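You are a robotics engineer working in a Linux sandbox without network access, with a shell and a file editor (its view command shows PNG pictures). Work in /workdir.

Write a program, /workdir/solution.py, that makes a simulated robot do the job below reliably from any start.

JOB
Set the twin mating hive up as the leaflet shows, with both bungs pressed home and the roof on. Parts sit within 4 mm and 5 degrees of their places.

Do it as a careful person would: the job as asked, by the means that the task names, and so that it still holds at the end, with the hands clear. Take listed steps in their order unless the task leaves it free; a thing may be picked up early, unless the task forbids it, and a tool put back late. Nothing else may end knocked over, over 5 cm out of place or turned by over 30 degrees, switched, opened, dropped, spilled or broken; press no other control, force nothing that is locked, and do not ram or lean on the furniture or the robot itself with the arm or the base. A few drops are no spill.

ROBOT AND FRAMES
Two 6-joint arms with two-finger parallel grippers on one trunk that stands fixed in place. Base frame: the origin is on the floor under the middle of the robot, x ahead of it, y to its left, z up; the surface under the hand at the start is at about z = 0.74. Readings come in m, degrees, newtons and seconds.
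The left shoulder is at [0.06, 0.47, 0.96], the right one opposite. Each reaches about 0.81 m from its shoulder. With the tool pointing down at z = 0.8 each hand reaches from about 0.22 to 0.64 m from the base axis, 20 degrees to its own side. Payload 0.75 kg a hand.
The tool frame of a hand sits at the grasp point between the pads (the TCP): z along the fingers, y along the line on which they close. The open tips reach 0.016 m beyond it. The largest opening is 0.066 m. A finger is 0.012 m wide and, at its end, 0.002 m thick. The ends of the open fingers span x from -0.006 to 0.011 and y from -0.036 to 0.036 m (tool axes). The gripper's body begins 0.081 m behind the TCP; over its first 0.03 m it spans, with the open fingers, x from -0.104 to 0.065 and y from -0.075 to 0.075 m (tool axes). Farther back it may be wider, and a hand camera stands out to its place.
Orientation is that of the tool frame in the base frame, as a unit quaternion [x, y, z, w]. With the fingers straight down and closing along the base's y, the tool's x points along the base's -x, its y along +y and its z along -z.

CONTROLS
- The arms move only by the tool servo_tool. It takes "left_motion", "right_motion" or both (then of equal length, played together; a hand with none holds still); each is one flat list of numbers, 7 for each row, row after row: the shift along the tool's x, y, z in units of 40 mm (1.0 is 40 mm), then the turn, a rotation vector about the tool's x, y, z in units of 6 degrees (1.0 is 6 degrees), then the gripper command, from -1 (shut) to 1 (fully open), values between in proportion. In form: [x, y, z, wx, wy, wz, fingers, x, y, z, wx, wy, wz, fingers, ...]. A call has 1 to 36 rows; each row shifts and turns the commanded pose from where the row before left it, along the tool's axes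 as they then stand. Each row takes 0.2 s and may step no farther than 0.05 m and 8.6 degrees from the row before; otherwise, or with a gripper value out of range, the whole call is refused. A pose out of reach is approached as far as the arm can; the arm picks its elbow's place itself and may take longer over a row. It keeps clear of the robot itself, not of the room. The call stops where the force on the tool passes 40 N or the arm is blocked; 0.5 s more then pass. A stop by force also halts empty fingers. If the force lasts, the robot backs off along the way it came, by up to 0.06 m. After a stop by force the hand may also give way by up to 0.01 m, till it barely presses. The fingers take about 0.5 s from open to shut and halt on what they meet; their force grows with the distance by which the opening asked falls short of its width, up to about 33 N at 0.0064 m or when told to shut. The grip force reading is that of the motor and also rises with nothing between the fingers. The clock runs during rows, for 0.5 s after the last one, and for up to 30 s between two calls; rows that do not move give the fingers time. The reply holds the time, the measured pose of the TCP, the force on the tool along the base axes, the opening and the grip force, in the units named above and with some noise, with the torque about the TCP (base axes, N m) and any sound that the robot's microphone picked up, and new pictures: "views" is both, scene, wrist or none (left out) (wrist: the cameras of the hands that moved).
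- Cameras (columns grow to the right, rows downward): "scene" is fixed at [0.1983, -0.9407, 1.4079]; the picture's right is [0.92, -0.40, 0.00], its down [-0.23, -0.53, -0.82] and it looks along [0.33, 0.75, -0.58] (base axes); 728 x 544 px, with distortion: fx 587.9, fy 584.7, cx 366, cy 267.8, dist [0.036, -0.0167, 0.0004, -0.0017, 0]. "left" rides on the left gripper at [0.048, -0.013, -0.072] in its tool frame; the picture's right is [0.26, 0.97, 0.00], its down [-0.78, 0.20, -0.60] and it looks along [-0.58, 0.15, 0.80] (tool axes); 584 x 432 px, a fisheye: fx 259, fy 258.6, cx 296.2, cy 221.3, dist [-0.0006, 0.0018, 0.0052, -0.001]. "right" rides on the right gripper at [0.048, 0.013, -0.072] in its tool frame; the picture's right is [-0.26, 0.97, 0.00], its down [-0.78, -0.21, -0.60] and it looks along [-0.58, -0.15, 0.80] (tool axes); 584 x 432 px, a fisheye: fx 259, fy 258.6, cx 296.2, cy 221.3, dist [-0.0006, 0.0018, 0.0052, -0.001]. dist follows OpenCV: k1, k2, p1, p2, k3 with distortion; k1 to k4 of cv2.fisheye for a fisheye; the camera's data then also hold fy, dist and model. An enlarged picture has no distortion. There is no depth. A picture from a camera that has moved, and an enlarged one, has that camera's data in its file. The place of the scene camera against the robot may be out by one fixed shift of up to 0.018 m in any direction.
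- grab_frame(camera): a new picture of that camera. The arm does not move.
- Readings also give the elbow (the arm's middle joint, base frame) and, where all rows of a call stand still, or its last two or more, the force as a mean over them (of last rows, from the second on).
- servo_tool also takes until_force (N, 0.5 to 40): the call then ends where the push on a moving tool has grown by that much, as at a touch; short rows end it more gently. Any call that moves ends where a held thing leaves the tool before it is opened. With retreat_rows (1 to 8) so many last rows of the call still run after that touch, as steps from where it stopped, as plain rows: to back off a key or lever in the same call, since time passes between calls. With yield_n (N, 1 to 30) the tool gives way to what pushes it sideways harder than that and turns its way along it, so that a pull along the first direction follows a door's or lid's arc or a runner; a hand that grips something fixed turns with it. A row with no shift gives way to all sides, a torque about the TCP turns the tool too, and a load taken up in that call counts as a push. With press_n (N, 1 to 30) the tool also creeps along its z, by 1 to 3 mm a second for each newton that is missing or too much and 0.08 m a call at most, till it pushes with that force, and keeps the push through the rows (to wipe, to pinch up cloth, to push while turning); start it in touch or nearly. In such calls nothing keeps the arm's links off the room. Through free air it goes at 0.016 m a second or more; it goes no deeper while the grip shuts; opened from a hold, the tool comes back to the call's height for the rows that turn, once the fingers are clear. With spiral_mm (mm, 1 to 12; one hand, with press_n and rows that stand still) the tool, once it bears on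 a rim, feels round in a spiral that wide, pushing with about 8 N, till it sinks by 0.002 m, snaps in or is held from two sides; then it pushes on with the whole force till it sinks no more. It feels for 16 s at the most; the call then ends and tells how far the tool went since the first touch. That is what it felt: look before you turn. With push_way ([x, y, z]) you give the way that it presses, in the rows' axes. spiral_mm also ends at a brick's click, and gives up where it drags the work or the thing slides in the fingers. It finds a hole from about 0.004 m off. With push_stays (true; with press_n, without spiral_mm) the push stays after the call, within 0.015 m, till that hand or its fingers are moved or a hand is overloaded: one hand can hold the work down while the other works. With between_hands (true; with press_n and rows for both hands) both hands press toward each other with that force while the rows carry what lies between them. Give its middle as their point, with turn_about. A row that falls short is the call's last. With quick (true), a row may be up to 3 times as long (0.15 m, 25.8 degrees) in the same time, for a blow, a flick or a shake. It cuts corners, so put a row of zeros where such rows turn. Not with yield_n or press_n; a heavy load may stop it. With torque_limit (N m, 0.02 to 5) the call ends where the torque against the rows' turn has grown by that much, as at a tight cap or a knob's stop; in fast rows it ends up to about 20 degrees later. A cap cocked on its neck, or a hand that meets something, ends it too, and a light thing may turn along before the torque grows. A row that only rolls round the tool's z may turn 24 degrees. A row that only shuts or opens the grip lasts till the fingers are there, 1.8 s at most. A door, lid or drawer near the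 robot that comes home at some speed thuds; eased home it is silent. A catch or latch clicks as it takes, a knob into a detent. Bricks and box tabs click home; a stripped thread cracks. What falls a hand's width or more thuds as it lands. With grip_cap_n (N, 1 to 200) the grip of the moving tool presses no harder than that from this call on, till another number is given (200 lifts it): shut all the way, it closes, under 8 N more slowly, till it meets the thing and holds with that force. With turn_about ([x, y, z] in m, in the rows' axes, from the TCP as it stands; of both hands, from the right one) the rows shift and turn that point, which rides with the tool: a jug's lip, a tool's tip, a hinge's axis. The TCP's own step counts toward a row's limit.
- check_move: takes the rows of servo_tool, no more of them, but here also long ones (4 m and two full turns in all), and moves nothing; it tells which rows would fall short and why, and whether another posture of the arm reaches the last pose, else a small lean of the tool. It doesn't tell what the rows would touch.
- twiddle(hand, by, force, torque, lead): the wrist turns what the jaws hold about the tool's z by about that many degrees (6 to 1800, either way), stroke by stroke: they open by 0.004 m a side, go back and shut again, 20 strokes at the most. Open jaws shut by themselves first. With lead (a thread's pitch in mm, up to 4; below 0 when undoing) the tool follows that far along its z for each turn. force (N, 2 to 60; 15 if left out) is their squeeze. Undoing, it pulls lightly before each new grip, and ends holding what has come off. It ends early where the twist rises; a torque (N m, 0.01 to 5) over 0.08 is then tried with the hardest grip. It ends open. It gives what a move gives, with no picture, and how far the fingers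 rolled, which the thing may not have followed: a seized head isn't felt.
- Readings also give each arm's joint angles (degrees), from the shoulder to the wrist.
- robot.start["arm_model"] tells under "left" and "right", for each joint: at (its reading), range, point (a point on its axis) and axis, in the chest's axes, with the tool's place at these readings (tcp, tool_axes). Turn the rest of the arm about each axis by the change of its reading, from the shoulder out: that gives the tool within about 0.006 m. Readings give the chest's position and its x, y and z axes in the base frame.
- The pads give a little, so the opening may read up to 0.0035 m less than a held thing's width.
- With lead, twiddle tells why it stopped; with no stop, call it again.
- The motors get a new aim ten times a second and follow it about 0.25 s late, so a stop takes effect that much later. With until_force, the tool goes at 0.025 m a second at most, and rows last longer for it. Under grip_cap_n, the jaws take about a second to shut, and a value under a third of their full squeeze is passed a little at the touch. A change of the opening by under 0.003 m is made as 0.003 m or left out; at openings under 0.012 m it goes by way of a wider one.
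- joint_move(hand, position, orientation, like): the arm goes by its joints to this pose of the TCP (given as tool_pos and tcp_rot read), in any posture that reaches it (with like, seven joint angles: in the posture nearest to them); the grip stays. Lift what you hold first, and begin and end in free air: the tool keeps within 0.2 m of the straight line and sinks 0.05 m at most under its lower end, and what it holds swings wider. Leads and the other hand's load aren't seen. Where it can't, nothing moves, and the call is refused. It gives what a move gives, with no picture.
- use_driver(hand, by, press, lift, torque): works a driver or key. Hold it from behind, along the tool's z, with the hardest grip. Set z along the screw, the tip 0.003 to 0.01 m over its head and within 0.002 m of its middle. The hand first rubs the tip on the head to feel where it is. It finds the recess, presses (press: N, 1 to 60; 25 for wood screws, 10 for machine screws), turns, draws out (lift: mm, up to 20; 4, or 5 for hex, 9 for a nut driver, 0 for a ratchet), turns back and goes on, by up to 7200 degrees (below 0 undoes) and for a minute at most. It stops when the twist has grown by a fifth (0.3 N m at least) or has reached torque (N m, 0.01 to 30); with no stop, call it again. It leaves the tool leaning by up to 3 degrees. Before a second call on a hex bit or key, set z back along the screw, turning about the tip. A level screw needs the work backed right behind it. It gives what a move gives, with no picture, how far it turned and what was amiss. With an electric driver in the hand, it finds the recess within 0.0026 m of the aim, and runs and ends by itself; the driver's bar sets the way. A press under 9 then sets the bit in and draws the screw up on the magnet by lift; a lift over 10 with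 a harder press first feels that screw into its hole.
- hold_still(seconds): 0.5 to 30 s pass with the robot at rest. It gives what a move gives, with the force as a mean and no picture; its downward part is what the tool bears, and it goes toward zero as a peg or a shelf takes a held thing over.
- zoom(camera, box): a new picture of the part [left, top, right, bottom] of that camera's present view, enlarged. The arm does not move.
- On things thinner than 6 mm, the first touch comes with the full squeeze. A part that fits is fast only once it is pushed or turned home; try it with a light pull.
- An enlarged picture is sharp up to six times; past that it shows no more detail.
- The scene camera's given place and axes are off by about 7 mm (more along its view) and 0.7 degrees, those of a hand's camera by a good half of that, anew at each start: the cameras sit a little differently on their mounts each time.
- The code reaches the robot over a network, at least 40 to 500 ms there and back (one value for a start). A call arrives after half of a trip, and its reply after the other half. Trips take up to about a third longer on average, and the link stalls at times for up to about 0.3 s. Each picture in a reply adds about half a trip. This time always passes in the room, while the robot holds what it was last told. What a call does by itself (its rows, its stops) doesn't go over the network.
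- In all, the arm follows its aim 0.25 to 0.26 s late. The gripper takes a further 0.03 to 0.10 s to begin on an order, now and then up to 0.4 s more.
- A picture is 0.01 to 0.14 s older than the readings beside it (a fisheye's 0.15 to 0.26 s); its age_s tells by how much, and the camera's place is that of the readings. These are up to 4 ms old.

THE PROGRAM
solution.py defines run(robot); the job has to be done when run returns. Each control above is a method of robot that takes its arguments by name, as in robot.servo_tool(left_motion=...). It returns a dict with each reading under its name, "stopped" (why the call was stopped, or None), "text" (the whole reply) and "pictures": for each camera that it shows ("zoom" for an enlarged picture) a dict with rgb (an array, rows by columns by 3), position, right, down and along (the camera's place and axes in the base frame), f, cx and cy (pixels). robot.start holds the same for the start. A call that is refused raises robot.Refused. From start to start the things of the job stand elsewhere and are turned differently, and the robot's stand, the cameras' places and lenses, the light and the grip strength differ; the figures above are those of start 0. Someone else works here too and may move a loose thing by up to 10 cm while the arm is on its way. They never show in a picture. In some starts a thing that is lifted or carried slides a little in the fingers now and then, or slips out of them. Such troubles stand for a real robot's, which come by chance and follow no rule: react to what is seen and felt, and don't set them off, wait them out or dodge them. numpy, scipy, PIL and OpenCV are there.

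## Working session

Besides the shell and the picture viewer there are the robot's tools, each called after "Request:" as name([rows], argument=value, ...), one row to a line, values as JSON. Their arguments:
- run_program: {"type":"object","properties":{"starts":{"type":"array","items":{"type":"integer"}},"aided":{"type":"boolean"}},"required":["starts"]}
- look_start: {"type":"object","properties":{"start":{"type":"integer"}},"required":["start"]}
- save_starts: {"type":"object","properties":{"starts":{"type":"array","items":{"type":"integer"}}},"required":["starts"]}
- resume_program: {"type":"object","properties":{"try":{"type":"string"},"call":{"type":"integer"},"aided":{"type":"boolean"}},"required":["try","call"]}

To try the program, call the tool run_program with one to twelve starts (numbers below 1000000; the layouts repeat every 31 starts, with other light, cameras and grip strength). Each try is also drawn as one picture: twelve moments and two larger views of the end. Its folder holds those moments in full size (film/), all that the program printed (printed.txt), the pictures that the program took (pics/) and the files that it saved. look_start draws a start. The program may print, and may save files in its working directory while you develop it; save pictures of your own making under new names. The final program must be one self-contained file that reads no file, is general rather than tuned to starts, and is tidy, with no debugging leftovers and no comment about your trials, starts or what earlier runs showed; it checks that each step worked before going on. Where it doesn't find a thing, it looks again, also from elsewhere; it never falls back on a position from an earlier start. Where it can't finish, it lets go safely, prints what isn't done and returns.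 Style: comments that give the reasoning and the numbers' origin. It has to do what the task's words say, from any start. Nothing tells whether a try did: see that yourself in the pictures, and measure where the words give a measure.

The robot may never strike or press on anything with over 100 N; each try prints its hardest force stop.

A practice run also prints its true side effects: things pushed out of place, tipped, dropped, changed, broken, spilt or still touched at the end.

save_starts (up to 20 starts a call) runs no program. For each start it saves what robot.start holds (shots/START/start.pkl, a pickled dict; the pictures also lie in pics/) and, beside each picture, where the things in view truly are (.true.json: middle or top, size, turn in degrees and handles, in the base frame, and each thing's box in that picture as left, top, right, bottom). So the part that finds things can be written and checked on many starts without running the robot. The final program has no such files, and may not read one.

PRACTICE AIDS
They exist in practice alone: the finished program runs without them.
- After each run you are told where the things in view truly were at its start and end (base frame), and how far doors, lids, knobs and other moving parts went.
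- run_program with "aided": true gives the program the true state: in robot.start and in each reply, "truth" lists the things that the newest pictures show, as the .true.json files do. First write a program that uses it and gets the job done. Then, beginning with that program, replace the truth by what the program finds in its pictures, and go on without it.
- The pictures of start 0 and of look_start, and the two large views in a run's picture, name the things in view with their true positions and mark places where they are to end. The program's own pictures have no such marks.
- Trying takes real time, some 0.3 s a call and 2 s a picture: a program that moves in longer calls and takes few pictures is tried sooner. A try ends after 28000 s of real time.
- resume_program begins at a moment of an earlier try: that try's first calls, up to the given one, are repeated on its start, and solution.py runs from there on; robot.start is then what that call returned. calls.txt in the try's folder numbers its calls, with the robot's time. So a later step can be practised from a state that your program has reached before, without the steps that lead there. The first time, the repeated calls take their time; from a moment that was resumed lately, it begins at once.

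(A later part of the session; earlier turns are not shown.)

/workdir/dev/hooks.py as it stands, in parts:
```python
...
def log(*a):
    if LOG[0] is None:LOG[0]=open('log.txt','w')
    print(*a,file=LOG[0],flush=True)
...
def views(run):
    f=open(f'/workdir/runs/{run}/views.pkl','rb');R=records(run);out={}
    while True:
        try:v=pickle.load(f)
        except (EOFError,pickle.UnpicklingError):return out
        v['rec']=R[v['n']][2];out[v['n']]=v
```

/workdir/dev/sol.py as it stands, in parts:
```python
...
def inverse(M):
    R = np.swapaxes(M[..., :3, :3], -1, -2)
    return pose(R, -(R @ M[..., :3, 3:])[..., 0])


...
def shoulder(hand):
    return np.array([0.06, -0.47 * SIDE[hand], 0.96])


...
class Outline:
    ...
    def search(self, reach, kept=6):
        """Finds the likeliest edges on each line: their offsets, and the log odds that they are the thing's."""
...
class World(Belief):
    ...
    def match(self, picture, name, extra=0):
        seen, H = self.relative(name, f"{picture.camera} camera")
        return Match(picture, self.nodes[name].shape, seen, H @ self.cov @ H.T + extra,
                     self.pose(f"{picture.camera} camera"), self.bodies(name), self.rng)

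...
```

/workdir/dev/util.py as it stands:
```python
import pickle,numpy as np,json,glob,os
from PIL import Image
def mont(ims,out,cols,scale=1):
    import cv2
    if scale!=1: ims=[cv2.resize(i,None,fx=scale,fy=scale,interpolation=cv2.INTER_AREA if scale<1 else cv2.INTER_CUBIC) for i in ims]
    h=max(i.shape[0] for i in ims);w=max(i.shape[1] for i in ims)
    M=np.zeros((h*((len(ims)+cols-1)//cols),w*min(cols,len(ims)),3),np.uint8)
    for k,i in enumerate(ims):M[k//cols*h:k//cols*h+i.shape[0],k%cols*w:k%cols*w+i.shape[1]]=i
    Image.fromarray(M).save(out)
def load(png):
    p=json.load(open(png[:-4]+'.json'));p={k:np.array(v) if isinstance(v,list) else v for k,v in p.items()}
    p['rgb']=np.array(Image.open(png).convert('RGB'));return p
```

```bash
cd /workdir && dev/seg 036_start1031 425 560 "SET|TROUBLE|watch|press|CHECK |STOP|LETGO|REACH|vote|enter|DRAW|TOUCH|GRIP|LOSE|NOTE" | cut -c1-170 | head -70
```

```text
REACH #425 left slide 2 pinch(0 -14 47) w12 tilt31
 GRIP #432 slide 2 q(-31 3 90 -28 74 -106) F(0 -0 4) w10.9
SET left slide 2 (60 -72 10) t=1005
  watch #441 slide 2 off(-6.2 -25.3 51.6)(-3.2 0.3 0.4) sd(2. TRUE
  watch #449 slide 2 off(-0.8 -7.0 42.9)(8.7 -1.3 0.5) sd(1.3 TRUE
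  watch #451 slide 2 off(0.3 -1.6 37.5)(12.0 -0.0 -1.1) sd(0. TRUE
  watch #456 slide 2 off(-1.0 -2.9 37.2)(8.7 1.3 -0.2) sd(0.5 TRUE
  watch #461 slide 2 off(0.1 -4.8 37.4)(3.8 -0.7 0.1) sd(0.7  TRUE
    press(2,) swayTrue
    press(2,) swayTrue
  watch #468 slide 2 off(-5.0 -3.2 0.8)(0.7 1.3 0.2) sd(0.7 0 TRUE
 LETGO #468 q(-71 43 73 10 61 117) F(-2 6 1) w10.9
   vote #472 left slide 2 -1 s0.30/-1.18 n46 s0.52/0.10 n29 s0.41/-0.44 n37
   vote #473 scene slide 2 -1 s0.45/-0.18 n55 s0.52/0.34 n99 s0.00/-2.27 n19
CLOSEUP #477 slide 2 left
   vote #478 left slide 2 -1 s0.14/-1.69 n98 s0.27/-1.07 n92 s0.32/-0.68 n95
 LOSE #478 slide 2
TROUBLE #478 the slide 2 is not where it was
 enter slide 2 (282.1 -21.2 749.9)(-95.4 0.1 76.9)
CLOSEUP #489 slide 2 right
 LOSE #490 slide 2
 enter slide 2 (281.7 -23.4 752.5)(-95.3 -0.2 76.8)
DRAWOUT slide 2
 TOUCH right slide 2 tilt1(-13.5 6.8 48.6)
    press(2,) swayFalse
    press(2,) swayTrue
 LOSE #503 slide 2
 enter slide 2 (280.5 -23.5 752.1)(-92.9 0.2 76.6)
CLOSEUP #509 slide 2 right
 LOSE #510 slide 2
 enter slide 2 (281.0 -24.0 751.1)(-93.0 -0.0 77.0)
DRAWOUT slide 2
 TOUCH right slide 2 tilt4(-17.9 6.8 53.7)
    press(2,) swayFalse
    press(2,) swayTrue
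 LOSE #524 slide 2
 enter slide 2 (281.1 -17.5 768.4)(-73.7 -53.6 111.0)
CLOSEUP #528 slide 2 right
 LOSE #529 slide 2
 enter slide 2 (281.1 -16.6 770.2)(-74.0 -53.6 111.7)
DRAWOUT slide 2
 TOUCH right slide 2 tilt8(25.6 3.2 22.3)
    press(2,) swayFalse
    press(2,) swayTrue
 LOSE #541 slide 2
 enter slide 2 (273.7 -18.5 762.0)(-58.7 -55.5 95.0)
CLOSEUP #546 slide 2 right
 LOSE #547 slide 2
 enter slide 2 (275.2 -13.2 758.9)(-52.9 -55.7 90.5)
DRAWOUT slide 2
 TOUCH left slide 2 tilt8(25.8 1.0 33.4)
    press(2,) swayFalse
    press(2,) swayTrue
  NOTE #560 heard: thud, thud
```

```bash
cd /workdir/dev && S=370 python ov.py 036_start1031 449 451 456 461 463 467 468 472 478 490 510 529
```

```text
(no output)
```

View /workdir/v/a.png

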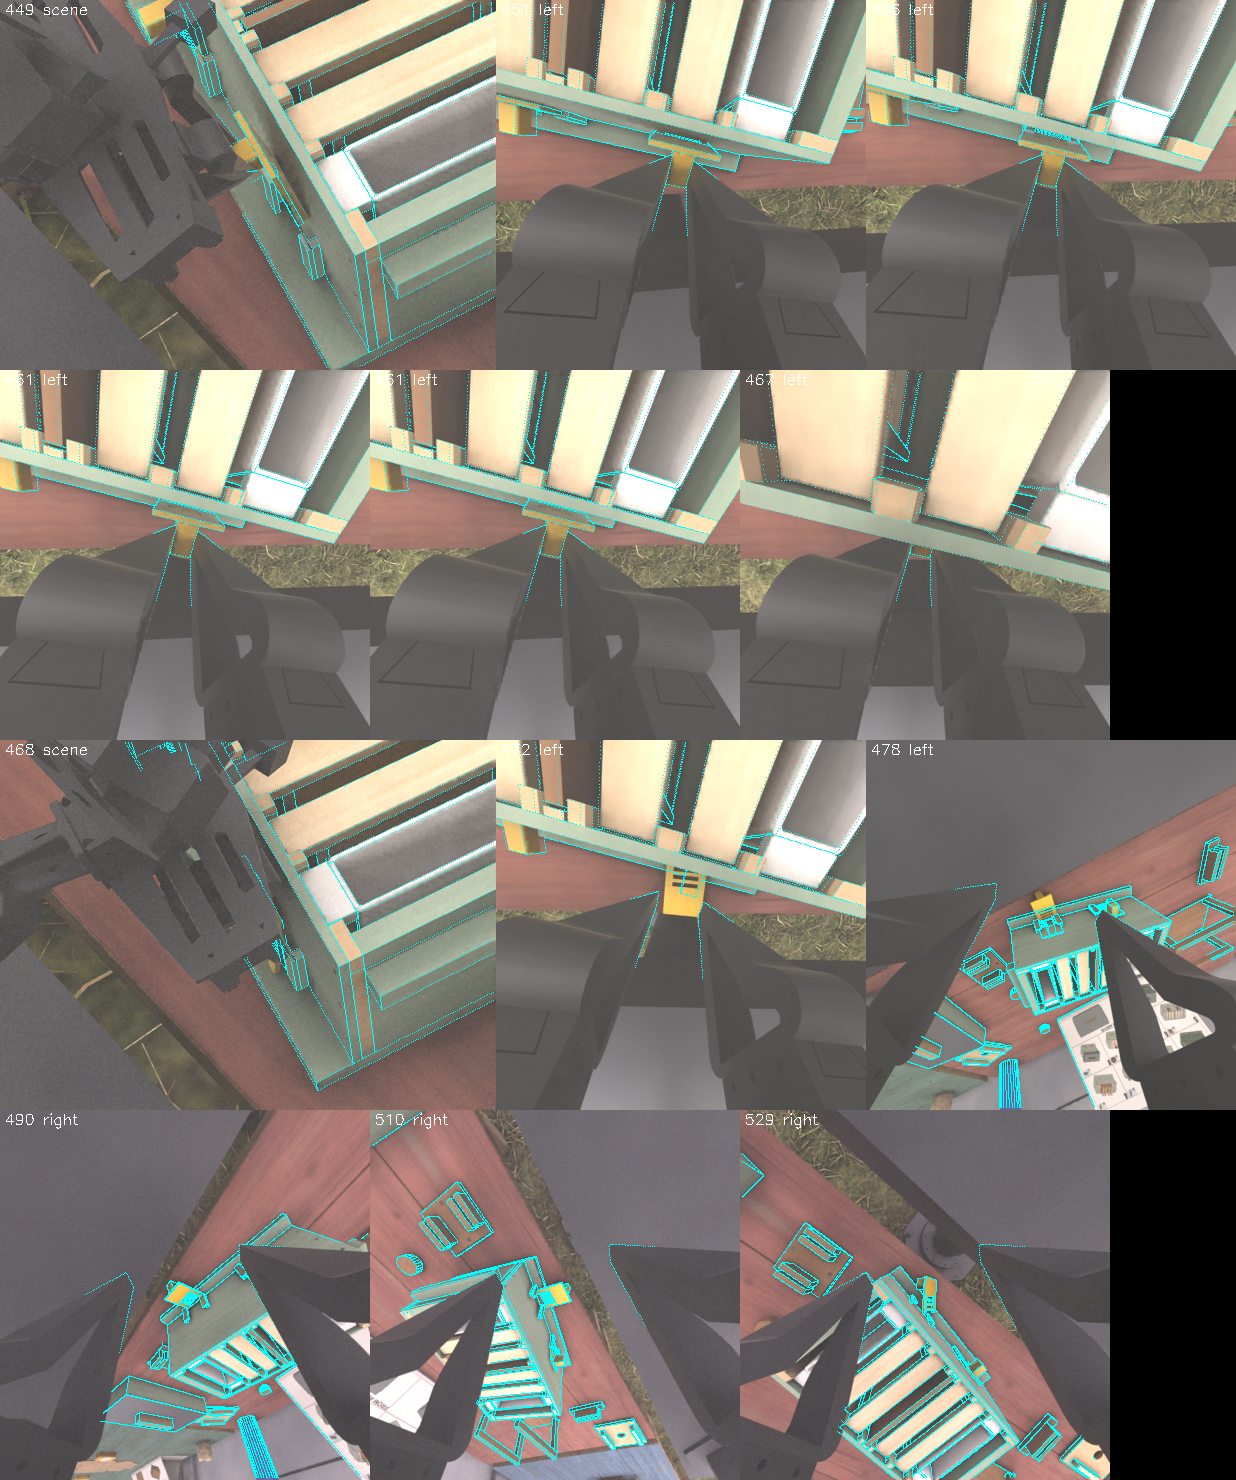

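```bash
cd /workdir && dev/seg 036_start1031 441 472 "glide|settle|press|track.*slide|watch|LETGO" | cut -c1-130 | head -70
```

```text
   track #441 left slide 2 True s0.47/-0.28 n293 s0.93/2.38 n277 d (-0.1 -8.0 -2.1) (-7.9 -0.1 0.3)
  watch #441 slide 2 off(-6.2 -25.3 51.6)(-3.2 0.3 0.4) sd(2. TRUE
    glide #442 miss(-4.5 -2.2 0.8) 0.4 F(-2 -1 3)
    glide #443 miss(-4.5 -2.2 -0.4) 0.3 F(-2 -2 1)
    glide #444 miss(-4.6 -2.1 -0.1) 0.8 F(-4 -1 -2)
    glide #445 miss(-4.4 -1.6 -0.3) 0.8 F(-4 -4 -2)
    glide #446 miss(1.7 0.9 -0.2) 0.5 F(-5 1 -0)
    glide #447 miss(1.9 0.9 0.1) 0.3 F(-5 2 0)
   track #448 left slide 2 True s0.91/2.41 n282 d (1.7 -0.0 0.2) (-0.0 -1.9 0.0)
   track #449 scene slide 2 True s0.37/-0.64 n325 s0.70/0.95 n324 d (-0.8 3.5 3.5) (3.7 0.6 0.7)
  watch #449 slide 2 off(-0.8 -7.0 42.9)(8.7 -1.3 0.5) sd(1.3 TRUE
    glide #450 miss(-0.6 -0.2 -0.5) 0.3 F(-5 6 2)
   track #451 left slide 2 True s0.22/-1.21 n290 s0.58/0.23 n225 d (0.4 6.9 -0.5) (7.3 -0.1 -1.0)
  watch #451 slide 2 off(0.3 -1.6 37.5)(12.0 -0.0 -1.1) sd(0. TRUE
    glide #452 miss(7.6 3.7 -0.9) 0.4 F(-4 6 0)
    glide #453 miss(6.9 2.0 1.2) 0.8 F(-1 2 1)
    glide #454 miss(1.9 1.0 -0.8) 0.7 F(2 -7 -2)
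    glide #455 miss(0.3 0.5 0.1) 0.1 F(1 1 -0)
   track #456 left slide 2 True s0.35/-0.82 n295 s0.35/-0.81 n289 s0.55/0.08 n246 d (-1.0 3.4 0.1) (3.8 1.3 -0.2)
  watch #456 slide 2 off(-1.0 -2.9 37.2)(8.7 1.3 -0.2) sd(0.5 TRUE
    glide #457 miss(-0.6 -1.4 1.1) 0.2 F(-2 6 0)
    glide #458 miss(-0.7 0.6 -1.2) 0.2 F(2 -7 -1)
    glide #459 miss(-0.2 -0.9 0.4) 0.1 F(-1 4 -1)
    glide #460 miss(0.3 0.4 -0.5) 0.2 F(3 -7 -2)
   track #461 left slide 2 True s0.35/-0.89 n127 s0.55/-0.03 n216 s0.18/-1.60 n112 d (0.8 -0.7 0.4) (-1.0 -0.9 0.3)
  watch #461 slide 2 off(0.1 -4.8 37.4)(3.8 -0.7 0.1) sd(0.7  TRUE
    glide #462 miss(0.4 0.5 0.8) 0.2 F(-1 5 1)
    glide #463 miss(1.2 -2.0 3.2) 0.6 F(-0 -1 6)
    press(2,) swayTrue
    press(2,) swayTrue
    glide #466 miss(-2.1 6.1 -15.3) 1.5 F(-2 6 1)
  watch #468 slide 2 off(-5.0 -3.2 0.8)(0.7 1.3 0.2) sd(0.7 0 TRUE
 LETGO #468 q(-71 43 73 10 61 117) F(-2 6 1) w10.9
    glide #470 miss(2.1 -0.8 -1.2) 0.1 F(1 -2 -3)
    glide #471 miss(-0.3 3.8 -17.1) 1.4 F(2 -2 -3)
```

```bash
cd /workdir && dev/seg 036_start1028 396 573 "SET|TROUBLE|watch|press|CHECK |LETGO|REACH|vote|enter|TOUCH|GRIP|nudge|PUTDOWN|BLIND|REFIT" | grep -v "no hand can" | cut -c1-150 | head -50; cd dev; S=370 python ov.py 036_start1028 407 412 431 456 512 518 524 530 537 554 563 570
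```

```text
REACH #396 left frame 4 pinch(0 0 87) w22 tilt0
 GRIP #405 frame 4 q(-11 42 66 -4 70 -11) F(8 -2 -0) w20.8
   nudge left (0 0 100)
SET left frame 4 (-24 0 19) t=0
TROUBLE #408 the left arm stopped: stopped in row 11 (left hand): the held thing left the tool; the commanded pose is now the measured one
 enter frame 4 (571.8 296.6 748.8)(19.5 8.9 95.2)
 enter frame 4 (575.3 295.8 740.0)(14.1 6.7 112.4)
 enter frame 4 (620.3 240.0 755.8)(-78.4 -0.1 88.3)
 enter frame 4 (620.2 240.0 757.2)(-78.4 -0.0 88.5)
REACH #432 left frame 3 pinch(0 0 87) w22 tilt0
 GRIP #439 frame 3 q(-16 44 61 -3 72 -17) F(0 0 5) w20.8
   nudge left (0 0 100)
SET left frame 3 (-24 0 19) t=0
  watch #443 frame 3 off(-0.2 -0.1 114.9)(-0.1 0.3 -0.3) sd(0 TRUE
  watch #446 frame 3 off(-0.0 0.3 24.4)(0.2 -0.1 -0.1) sd(0.2 TRUE
  watch #451 frame 3 off(0.6 0.2 4.6)(0.2 -0.1 0.0) sd(0.2 0. TRUE
 LETGO #451 q(-48 40 67 -4 71 44) F(1 -1 1) w20.8
   vote #455 left frame 3 1 s0.99/2.72 n261 s0.98/2.70 n263 s0.97/2.53 n283
   vote #456 scene frame 3 1 s0.98/2.39 n238 s0.98/2.40 n239 s0.98/2.41 n242
 CHECK #456 frame 3 off(0.4 0.9 -0.2)(-0.0 0.1 -0.2) sd(0.3 0.4 0.3)(0.3 0.2 0.1) TRUE
 TOUCH left frame 4 tilt8(-21.9 7.8 17.7)
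    press(2,) swayFalse
    press(2,) swayTrue
   nudge left (0 0 50)
 enter frame 4 (579.3 296.1 755.4)(-61.8 0.1 88.3)
 enter frame 4 (580.5 295.8 757.5)(-61.6 -0.1 89.1)
REACH #509 left frame 4 pinch(-59 -5 87) w7 tilt38
TROUBLE #516 the left arm stopped: stopped in row 8 (left hand): the force on the tool passed its limit at 40 N (the readings are from after the stop)
REACH #521 left frame 4 pinch(-59 5 87) w7 tilt45
 GRIP #531 frame 4 q(-4 33 119 -94 36 139) F(-24 9 20) w6.8
   nudge left (0 0 120)
TROUBLE #532 the left arm stopped: stopped in row 12 (left hand): the held thing left the tool; the commanded pose is now the measured one
 enter frame 4 (519.5 303.9 788.7)(19.9 9.9 97.2)
 enter frame 4 (603.9 298.9 756.0)(-79.4 0.3 88.5)
 enter frame 4 (603.9 298.0 757.0)(-79.7 -0.0 90.6)
REACH #551 left frame 4 pinch(-59 5 87) w7 tilt2
 GRIP #560 frame 4 q(-16 38 89 -4 50 65) F(7 -2 3) w6.8
   nudge left (0 0 120)
TROUBLE #561 the left arm stopped: stopped in row 5 (left hand): the force on the tool passed its limit at 49 N (the readings are from after the stop)
   nudge left (0 0 100)
PUTDOWN left frame 4
    press(2,) swayFalse
    press(2,) swayFalse
    press(2,) swayFalse
    press(2,) swayFalse
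 LETGO #568 q(-16 39 89 -3 51 68) F(-1 -0 4) w6.8
   nudge left (6 -4 3)
```

View /workdir/v/a.png

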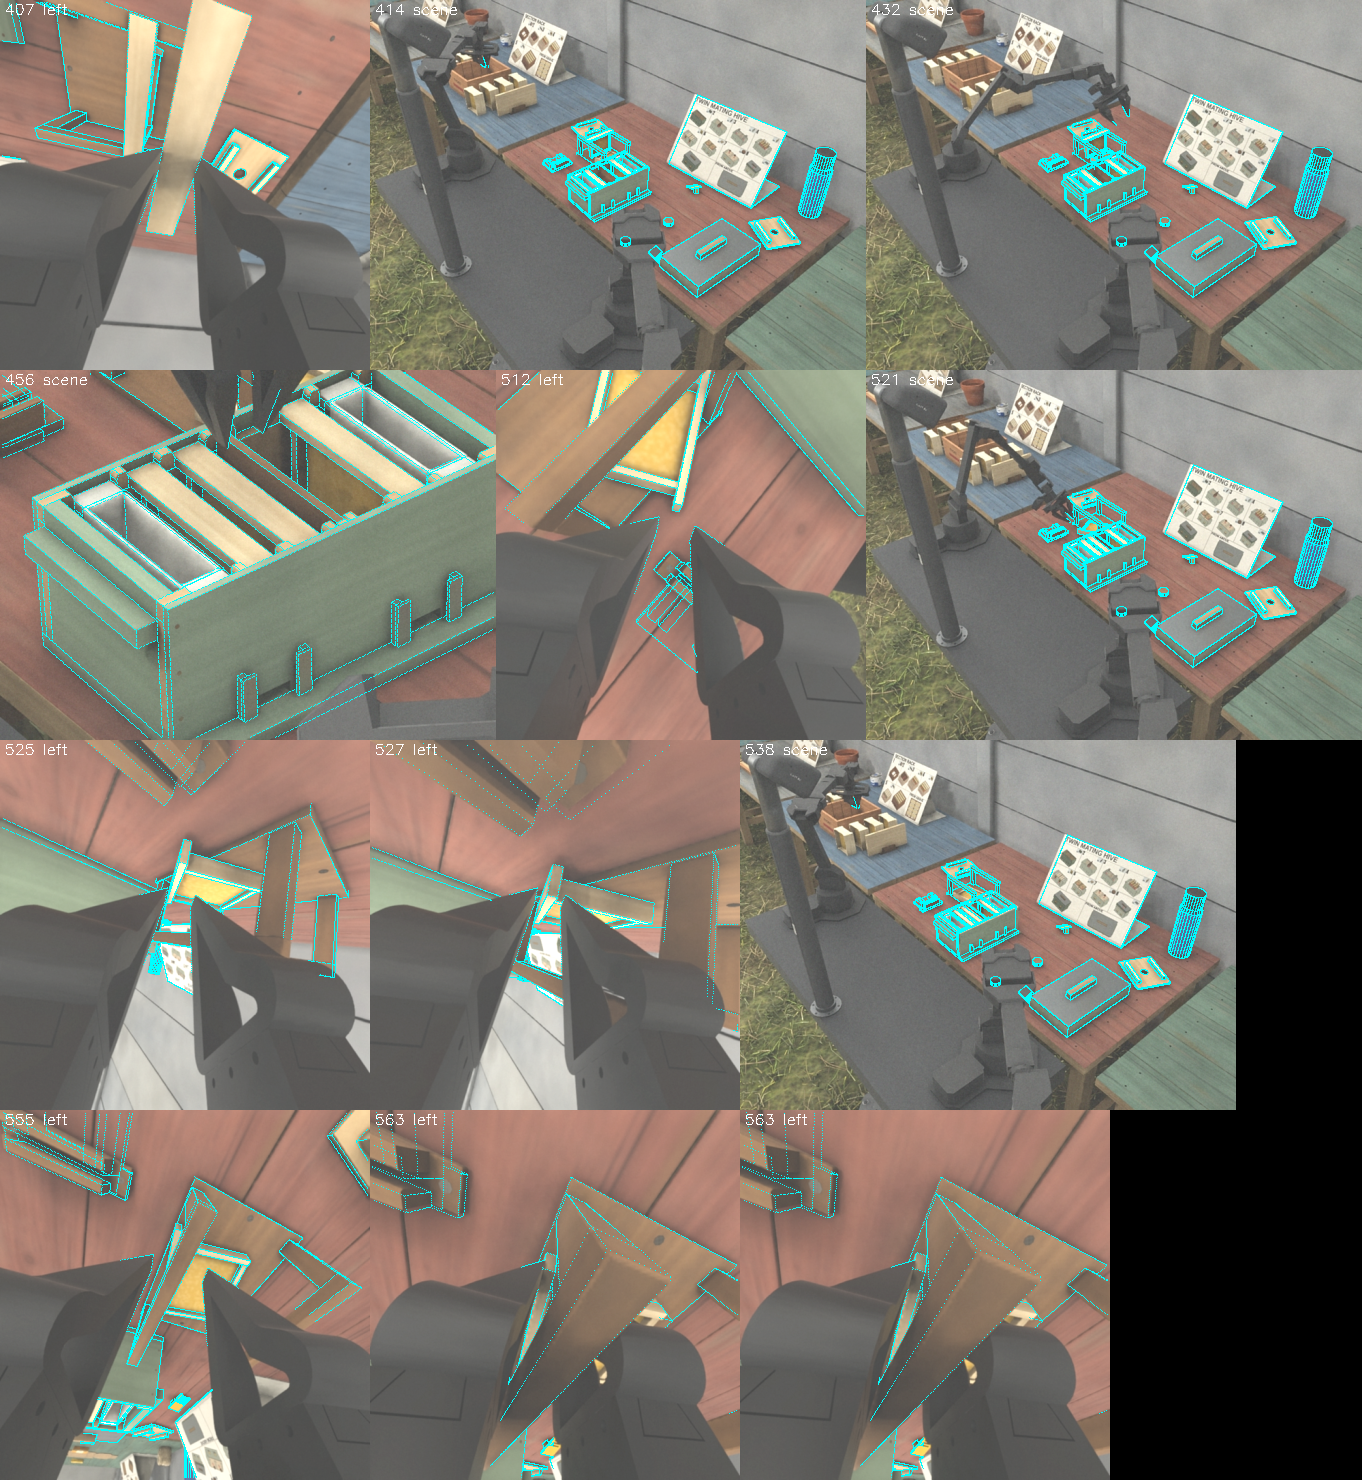

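```bash
cd /workdir && cat > dev/t40.py <<'E'
import sys,re,glob,os;sys.path.insert(0,'/workdir/dev')
from vt import *
from hooks import *
rows=[]
for f in sorted(glob.glob('/workdir/runs/03[1-9]*/log.txt')+glob.glob('/workdir/runs/04*/log.txt')):
    run=f.split('/')[-2]
    if len(sys.argv)>1 and not run.startswith(tuple(sys.argv[1:])):continue
    L=open(f).read().splitlines();V=None
    for i,l in enumerate(L):
        m=re.match(r'SET (left|right) (slide \d) \((\S+) ',l)
        if not m:continue
        ws=[];sw=0;end='';q=''
        for k in L[i+1:]:
            w=re.match(r'\s*watch #(\d+) .*off\((.*?)\)\((.*?)\)',k)
            if w:ws.append((int(w[1]),w[2],w[3]))
            if 'swayTrue' in k:sw+=1
            if 'LETGO' in k:q=re.search(r'q\((.*?)\)',k)[1]
            if k.startswith(('TROUBLE',' CHECK ')):end='ok' if 'CHECK' in k else k[8:50];break
        if not ws:continue
        V=V or views(run)
        v=V[min((n for n in V if V[n]['cam']==m[1]),key=lambda n:abs(n-ws[-1][0]))]
        H=inverse(v['things']['hive']);c=(H@v['V'])[:3,3]*1000;T=H@v['hands'][m[1]][0]
        d=np.linalg.norm((v['hands'][m[1]][0][:3,3]-shoulder(m[1]))[:2])
        rows.append((c[1],f"{run[:3]}_{run[9:]:5}{m[1][0]} camy{c[1]:5.0f} lean{np.degrees(np.arctan2(T[1,2],-T[2,2])):4.0f} x{T[1,0]:+.0f} d{d:.2f} n{ws[-1][0]-ws[0][0]:3} w{len(ws)} s{sw} ({ws[-1][1]}) {end}"))
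for _,r in sorted(rows):print(r)
E
cd dev && python t40.py
```

```text
032_38   r camy -183 lean  58 x-1 d0.51 n 14 w3 s0 (-0.4 0.4 0.5) ok
034_27   l camy -182 lean  40 x-1 d0.49 n 15 w3 s3 (2.7 -0.4 2.9) ok
032_44   l camy -180 lean  52 x-1 d0.55 n 15 w3 s0 (-0.6 1.3 0.8) ok
036_1030 r camy -177 lean  76 x-0 d0.60 n 12 w3 s2 (-0.3 0.2 1.4) ok
031_39   l camy -176 lean  31 x-1 d0.53 n 13 w3 s2 (-0.8 -1.6 1.7) ok
036_1031 l camy -172 lean  31 x-1 d0.44 n 14 w3 s2 (0.1 0.1 1.6) ok
032_33   l camy -172 lean  31 x-1 d0.46 n 16 w3 s1 (-0.5 0.2 -0.1) ok
032_33   l camy -171 lean  31 x-1 d0.56 n 17 w4 s1 (-0.0 -0.4 0.7) ok
031_42   l camy -168 lean  32 x-1 d0.58 n 12 w3 s2 (0.3 1.1 2.9) ok
032_43   r camy -167 lean  31 x-1 d0.60 n 13 w3 s2 (-0.4 -5.0 1.3) #593 the slide 1 does not sit right
034_29   l camy -159 lean  23 x-1 d0.47 n 11 w3 s0 (-0.2 0.3 0.3) ok
031_31   l camy -155 lean  23 x-1 d0.58 n 16 w3 s1 (0.4 0.5 0.9) ok
031_35   l camy -137 lean  60 x+1 d0.42 n 11 w3 s0 (0.9 1.1 2.3) ok
034_29   l camy -132 lean  55 x+1 d0.49 n 16 w4 s0 (-0.3 0.8 0.6) ok
032_43   r camy -131 lean  53 x+1 d0.59 n 19 w5 s3 (1.2 5.3 -0.1) #638 the slide 1 does not sit right
033_23   l camy -127 lean  52 x+1 d0.48 n 11 w3 s0 (-0.2 0.7 0.6) ok
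032_46   l camy -124 lean  52 x+1 d0.48 n 12 w3 s0 (-0.1 0.6 0.7) ok
031_45   l camy -124 lean  52 x+1 d0.42 n 11 w3 s0 (0.3 0.7 1.4) ok
036_1029 l camy -117 lean  46 x+1 d0.63 n 20 w4 s0 (-0.5 0.1 1.6) ok
034_26   l camy -117 lean  45 x+1 d0.54 n 13 w3 s2 (-0.5 2.0 1.1) ok
032_38   r camy -115 lean  45 x+1 d0.60 n 13 w3 s1 (-0.1 0.8 0.2) ok
031_37   l camy -114 lean  46 x+1 d0.54 n 16 w3 s0 (-0.7 -0.1 1.7) ok
034_26   l camy -114 lean  44 x+1 d0.47 n 12 w3 s0 (-0.4 1.1 0.2) ok
031_37   l camy -113 lean  45 x+1 d0.64 n 12 w3 s0 (0.5 0.6 0.1) ok
034_27   l camy -109 lean  40 x+1 d0.43 n 11 w3 s0 (-0.5 -0.9 0.3) ok
032_40   r camy -105 lean  39 x+1 d0.63 n 16 w3 s2 (0.6 0.8 -1.7) ok
033_25   r camy -104 lean  38 x+1 d0.50 n 12 w3 s0 (0.1 0.5 -0.8) ok
032_44   l camy -104 lean  38 x+1 d0.55 n 14 w3 s0 (-0.6 1.2 -0.2) ok
031_35   l camy -103 lean  38 x+1 d0.49 n 13 w3 s0 (0.1 0.9 1.7) ok
032_44   l camy -103 lean  37 x+1 d0.65 n 11 w3 s0 (-0.1 0.9 1.5) ok
033_25   r camy  -96 lean  32 x+1 d0.59 n 19 w4 s0 (0.4 0.4 -0.5) ok
031_42   l camy  -95 lean  30 x+1 d0.50 n 18 w4 s0 (-0.2 -2.4 0.1) ok
033_20   l camy  -93 lean  30 x+1 d0.44 n 11 w3 s0 (-0.0 0.5 1.3) ok
036_1029 l camy  -92 lean  31 x+1 d0.54 n 12 w3 s1 (-0.9 -0.0 -0.3) ok
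031_31   l camy  -91 lean  30 x+1 d0.48 n 13 w3 s0 (-0.3 0.3 -0.3) ok
036_1032 l camy  -90 lean  31 x+1 d0.50 n 15 w3 s0 (0.6 -1.2 1.3) ok
033_24   l camy  -89 lean  31 x+1 d0.47 n 13 w3 s1 (-0.1 -2.7 1.3) ok
034_28   l camy  -89 lean  30 x+1 d0.42 n 22 w4 s0 (-0.3 0.3 1.5) ok
034_47   r camy  -89 lean  30 x+1 d0.62 n 13 w3 s0 (0.6 0.6 2.9) ok
032_43   r camy  -88 lean  30 x+1 d0.59 n 19 w4 s0 (0.7 2.6 1.6) #503 the slide 1 is not where it was
033_23   l camy  -87 lean  30 x+1 d0.53 n 12 w3 s0 (0.8 -1.9 2.1) ok
031_45   l camy  -84 lean  25 x+1 d0.51 n 15 w3 s2 (0.2 0.4 1.4) ok
033_24   l camy  -82 lean  27 x+1 d0.55 n 56 w9 s5 (0.4 0.4 2.5) ok
033_21   l camy  -82 lean  27 x+1 d0.43 n 16 w4 s0 (0.0 -0.1 2.1) ok
033_20   l camy  -80 lean  23 x+1 d0.52 n 17 w4 s2 (0.6 0.1 0.1) ok
034_30   l camy  -77 lean  23 x+1 d0.52 n 15 w3 s1 (1.6 0.4 -0.2) ok
036_1030 r camy  -76 lean  22 x+1 d0.54 n 82 w16 s4 (-0.1 -0.1 0.5) ok
033_22   l camy  -75 lean  22 x+1 d0.51 n 13 w3 s0 (1.1 0.3 2.1) ok
036_1027 r camy  -75 lean  23 x+1 d0.60 n 16 w3 s2 (-0.0 0.7 0.3) ok
034_28   l camy  -75 lean  20 x+1 d0.51 n 16 w3 s3 (1.8 -0.8 -1.5) ok
036_1032 l camy  -75 lean  21 x+1 d0.47 n 52 w10 s4 (2.2 -0.7 3.0) ok
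033_22   l camy  -74 lean  20 x+1 d0.59 n 27 w5 s1 (2.5 -1.0 3.1) ok
034_47   r camy  -74 lean  19 x+1 d0.52 n 24 w6 s3 (-1.0 -1.6 2.7) ok
032_40   r camy  -74 lean  19 x+1 d0.54 n 12 w3 s2 (-0.8 -0.7 -1.4) ok
034_30   l camy  -74 lean  21 x+1 d0.60 n 67 w11 s7 (3.6 -1.6 -0.9) #515 the left arm stopped: row 1 (row 1: t
031_39   l camy  -71 lean  20 x+1 d0.47 n 13 w4 s0 (1.3 0.7 0.9) ok
032_43   r camy  -69 lean  18 x+1 d0.59 n 13 w4 s0 (-0.8 1.3 1.2) ok
032_46   l camy  -62 lean  15 x+1 d0.56 n 15 w3 s1 (1.2 0.3 -0.9) ok
033_21   r camy  -61 lean  14 x+1 d0.54 n 14 w3 s0 (-1.1 -0.1 -0.4) ok
036_1031 l camy  -56 lean  10 x+1 d0.53 n 27 w6 s2 (-5.0 -3.2 0.8) #478 the slide 2 is not where it was
032_43   r camy  -51 lean   8 x+1 d0.53 n 23 w5 s0 (-0.4 2.3 2.4) ok
036_1027 l camy  -49 lean   4 x+1 d0.55 n 18 w4 s4 (0.6 -0.9 3.5) ok
034_30   r camy  -48 lean   8 x+1 d0.46 n 14 w3 s0 (-0.9 -0.4 0.1) ok
```

```bash
cd /workdir && dev/seg 036_start1027 58 83 | grep -v "CHECKPOINT\|track.*scene" | cut -c1-150 | head -40; echo; dev/seg 036_start1028 238 282 "watch|press|TROUBLE|SET" | cut -c1-110; cd dev; S=370 python ov.py 036_start1027 61 65 68 82
```

```text
    glide #58 miss(0.8 -1.4 0.8) 0.3 F(-0 0 2)
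 GRIP #59 cover 2 q(-50 48 79 23 78 31) F(1 -2 4) w11.0
   nudge left (0 0 25)
    glide #60 miss(-1.1 0.9 -2.7) 0.9 F(2 -2 -3)
   track #61 left cover 2 True s0.96/1.82 n450 d (-0.0 0.0 0.2) (0.1 0.0 0.2)
PUTDOWN left cover 2
  travel #63 left miss(5.1 1.9 6.8) 1.1 q(35 12 137 -28 52 -31) F(1 4 1) w11.0
   track #64 left feeder 2 None s0.00/-2.30 n48 s0.00/-2.30 n48 s0.07/-1.74 n27
   track #64 left cover 2 True s0.91/1.64 n450 d (-0.0 0.1 -0.1) (-0.0 -0.1 0.1)
    glide #65 miss(0.5 2.8 -0.2) 0.8 F(1 8 8)
  STOP #66 stopped in row 7 (left hand): the force on the tool passed its limit at 40 N (the readings are from after the stop); the commanded pose is 
TROUBLE #66 the left arm stopped: stopped in row 7 (left hand): the force on the tool passed its limit at 40 N (the readings are from after the stop);
   track #68 left cover 2 True s0.42/-0.55 n450 s0.89/1.38 n450 d (0.1 -1.9 3.2) (-11.5 -0.7 0.9)
   nudge left (0 0 25)
    glide #69 miss(2.0 0.5 0.5) 0.5 F(1 1 -4)
PUTDOWN left cover 2
  travel #70 left miss(-2.6 -1.6 6.7) 0.6 q(28 10 134 -14 50 -36) F(0 1 -4) w11.0
   track #71 left cover 2 True s0.93/1.43 n450 d (-0.1 -0.1 -0.3) (-0.0 0.2 0.0)
    glide #72 miss(0.0 1.4 1.3) 0.5 F(-2 0 4)
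    glide #73 miss(1.2 1.6 7.3) 1.0 F(-7 2 34)
    press(2,) swayFalse
      #74 moved(-1.0 -1.4 1.4) F(2 2 3) off(-298.4 -355.6 -99.5)(0.5 0.1 -81.9)
 LETGO #74 q(29 17 135 -17 42 -31) F(2 2 3) w11.3
    glide #76 miss(-2.4 -3.7 -3.7) 1.0 F(0 -0 -3)
    glide #77 miss(-4.3 -3.9 -5.2) 0.9 F(-1 -0 -4)
   track #78 left cover 2 True s0.46/-0.45 n450 s0.50/-0.20 n450 s0.46/-0.46 n450 d (4.1 0.2 3.1) (0.0 0.1 -0.7)
SITE 15 from (573.8 79.9 740.0)(-107.4 0.0 0.0) to (393.8 109.9 740.0)(-2.4 0.0 0.0) {'cover 1': np.int64(8)}
REACH #79 left cover 1 pinch(-46 0 18) w12 tilt30
  travel #81 left miss(2.4 5.0 7.8) 0.6 q(-48 31 101 -32 29 -113) F(-2 3 2) w38.2
   track #82 left hive True s0.69/0.69 n360 s0.67/0.67 n363 s0.63/0.62 n365 d (6.5 6.4 1.5) (0.6 -0.0 -0.7)
   track #82 left divider False s0.09/-1.87 n120 s0.22/-1.36 n112 s0.16/-1.63 n114
   track #82 left slide stand None s0.30/-1.29 n152 s0.38/-0.89 n222 s0.37/-0.89 n218
   track #82 left cover 1 True s0.93/1.68 n450 d (-0.2 0.4 0.3) (0.3 -0.1 0.0)
 LOSE #82 divider
TROUBLE #82 the divider is not where it was

  watch #238 feeder 1 off(2.5 0.7 108.0)(-0.3 -0.4 0.7) sd(0.4 TRUE
  watch #241 feeder 1 off(-0.2 -0.6 23.9)(-0.3 -0.1 -0.3) sd(0 TRUE
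    press(2,) swayTrue
  watch #246 feeder 1 off(-1.9 -4.5 7.9)(-4.7 1.8 -0.7) sd(1.0 TRUE
  watch #250 feeder 1 off(2.2 0.8 22.3)(-0.0 -0.5 0.6) sd(0.3  TRUE
  watch #252 feeder 1 off(-0.0 0.7 21.2)(-0.1 -2.1 0.5) sd(0.3 TRUE
  watch #259 feeder 1 off(-0.1 -0.5 19.1)(-0.0 -0.2 0.5) sd(0. TRUE
  watch #263 feeder 1 off(-3.1 -1.4 10.7)(0.1 2.9 -1.4) sd(0.9 TRUE
  watch #269 feeder 1 off(3.1 2.7 22.0)(0.7 -0.7 0.8) sd(0.3 0 TRUE
  watch #272 feeder 1 off(0.2 1.5 21.5)(0.1 -1.8 0.7) sd(0.3 0 TRUE
  watch #274 feeder 1 off(0.6 -0.1 21.9)(-0.0 -0.4 0.2) sd(0.3 TRUE
    press(2,) swayTrue
  watch #280 feeder 1 off(-3.4 -4.7 6.6)(-5.1 2.6 -1.0) sd(0.9 TRUE
TROUBLE #280 the feeder 1 does not go in
```

View /workdir/v/a.png

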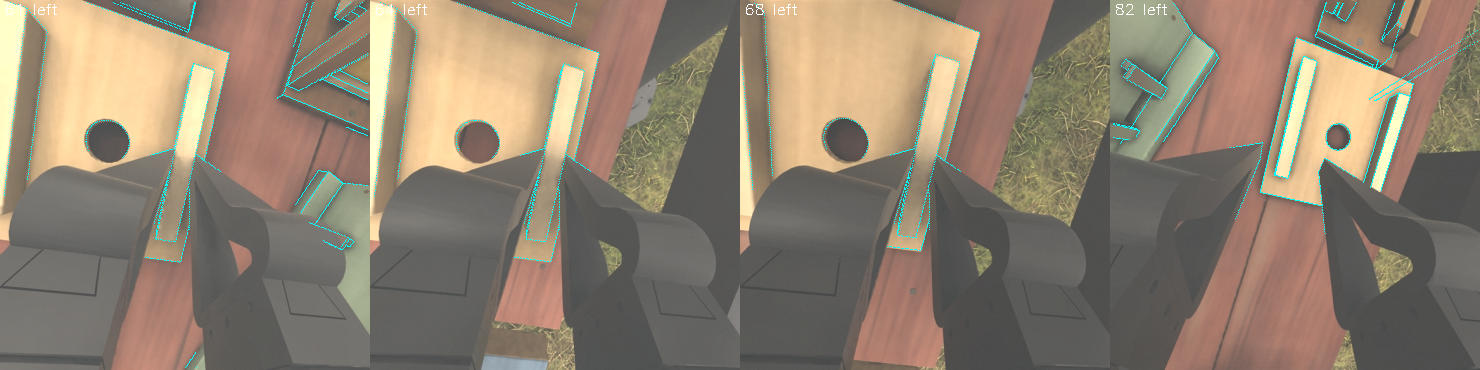

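```bash
cd /workdir && ls && wc -l src/* && ls runs | tail -20
```

```text
bak
build.py
dev
dump.py
mont.py
pics
runs
shots
solution.py
src
start0
v
    23 src/00_head.py
    91 src/10_geometry.py
   210 src/20_shapes.py
   147 src/30_arms.py
   137 src/35_grips.py
    89 src/40_belief.py
   236 src/50_vision.py
   186 src/60_world.py
   181 src/62_search.py
   217 src/64_looking.py
   288 src/70_motion.py
   128 src/75_seeking.py
   412 src/80_handling.py
   283 src/85_fitting.py
   181 src/88_siting.py
   134 src/90_job.py
  2943 total
033_start24
033_start25
034_start26
034_start27
034_start28
034_start29
034_start30
034_start47
035_start48
035_start50
035_start62
035_start63
035_start64
035_start65
036_start1027
036_start1028
036_start1029
036_start1030
036_start1031
036_start1032
```

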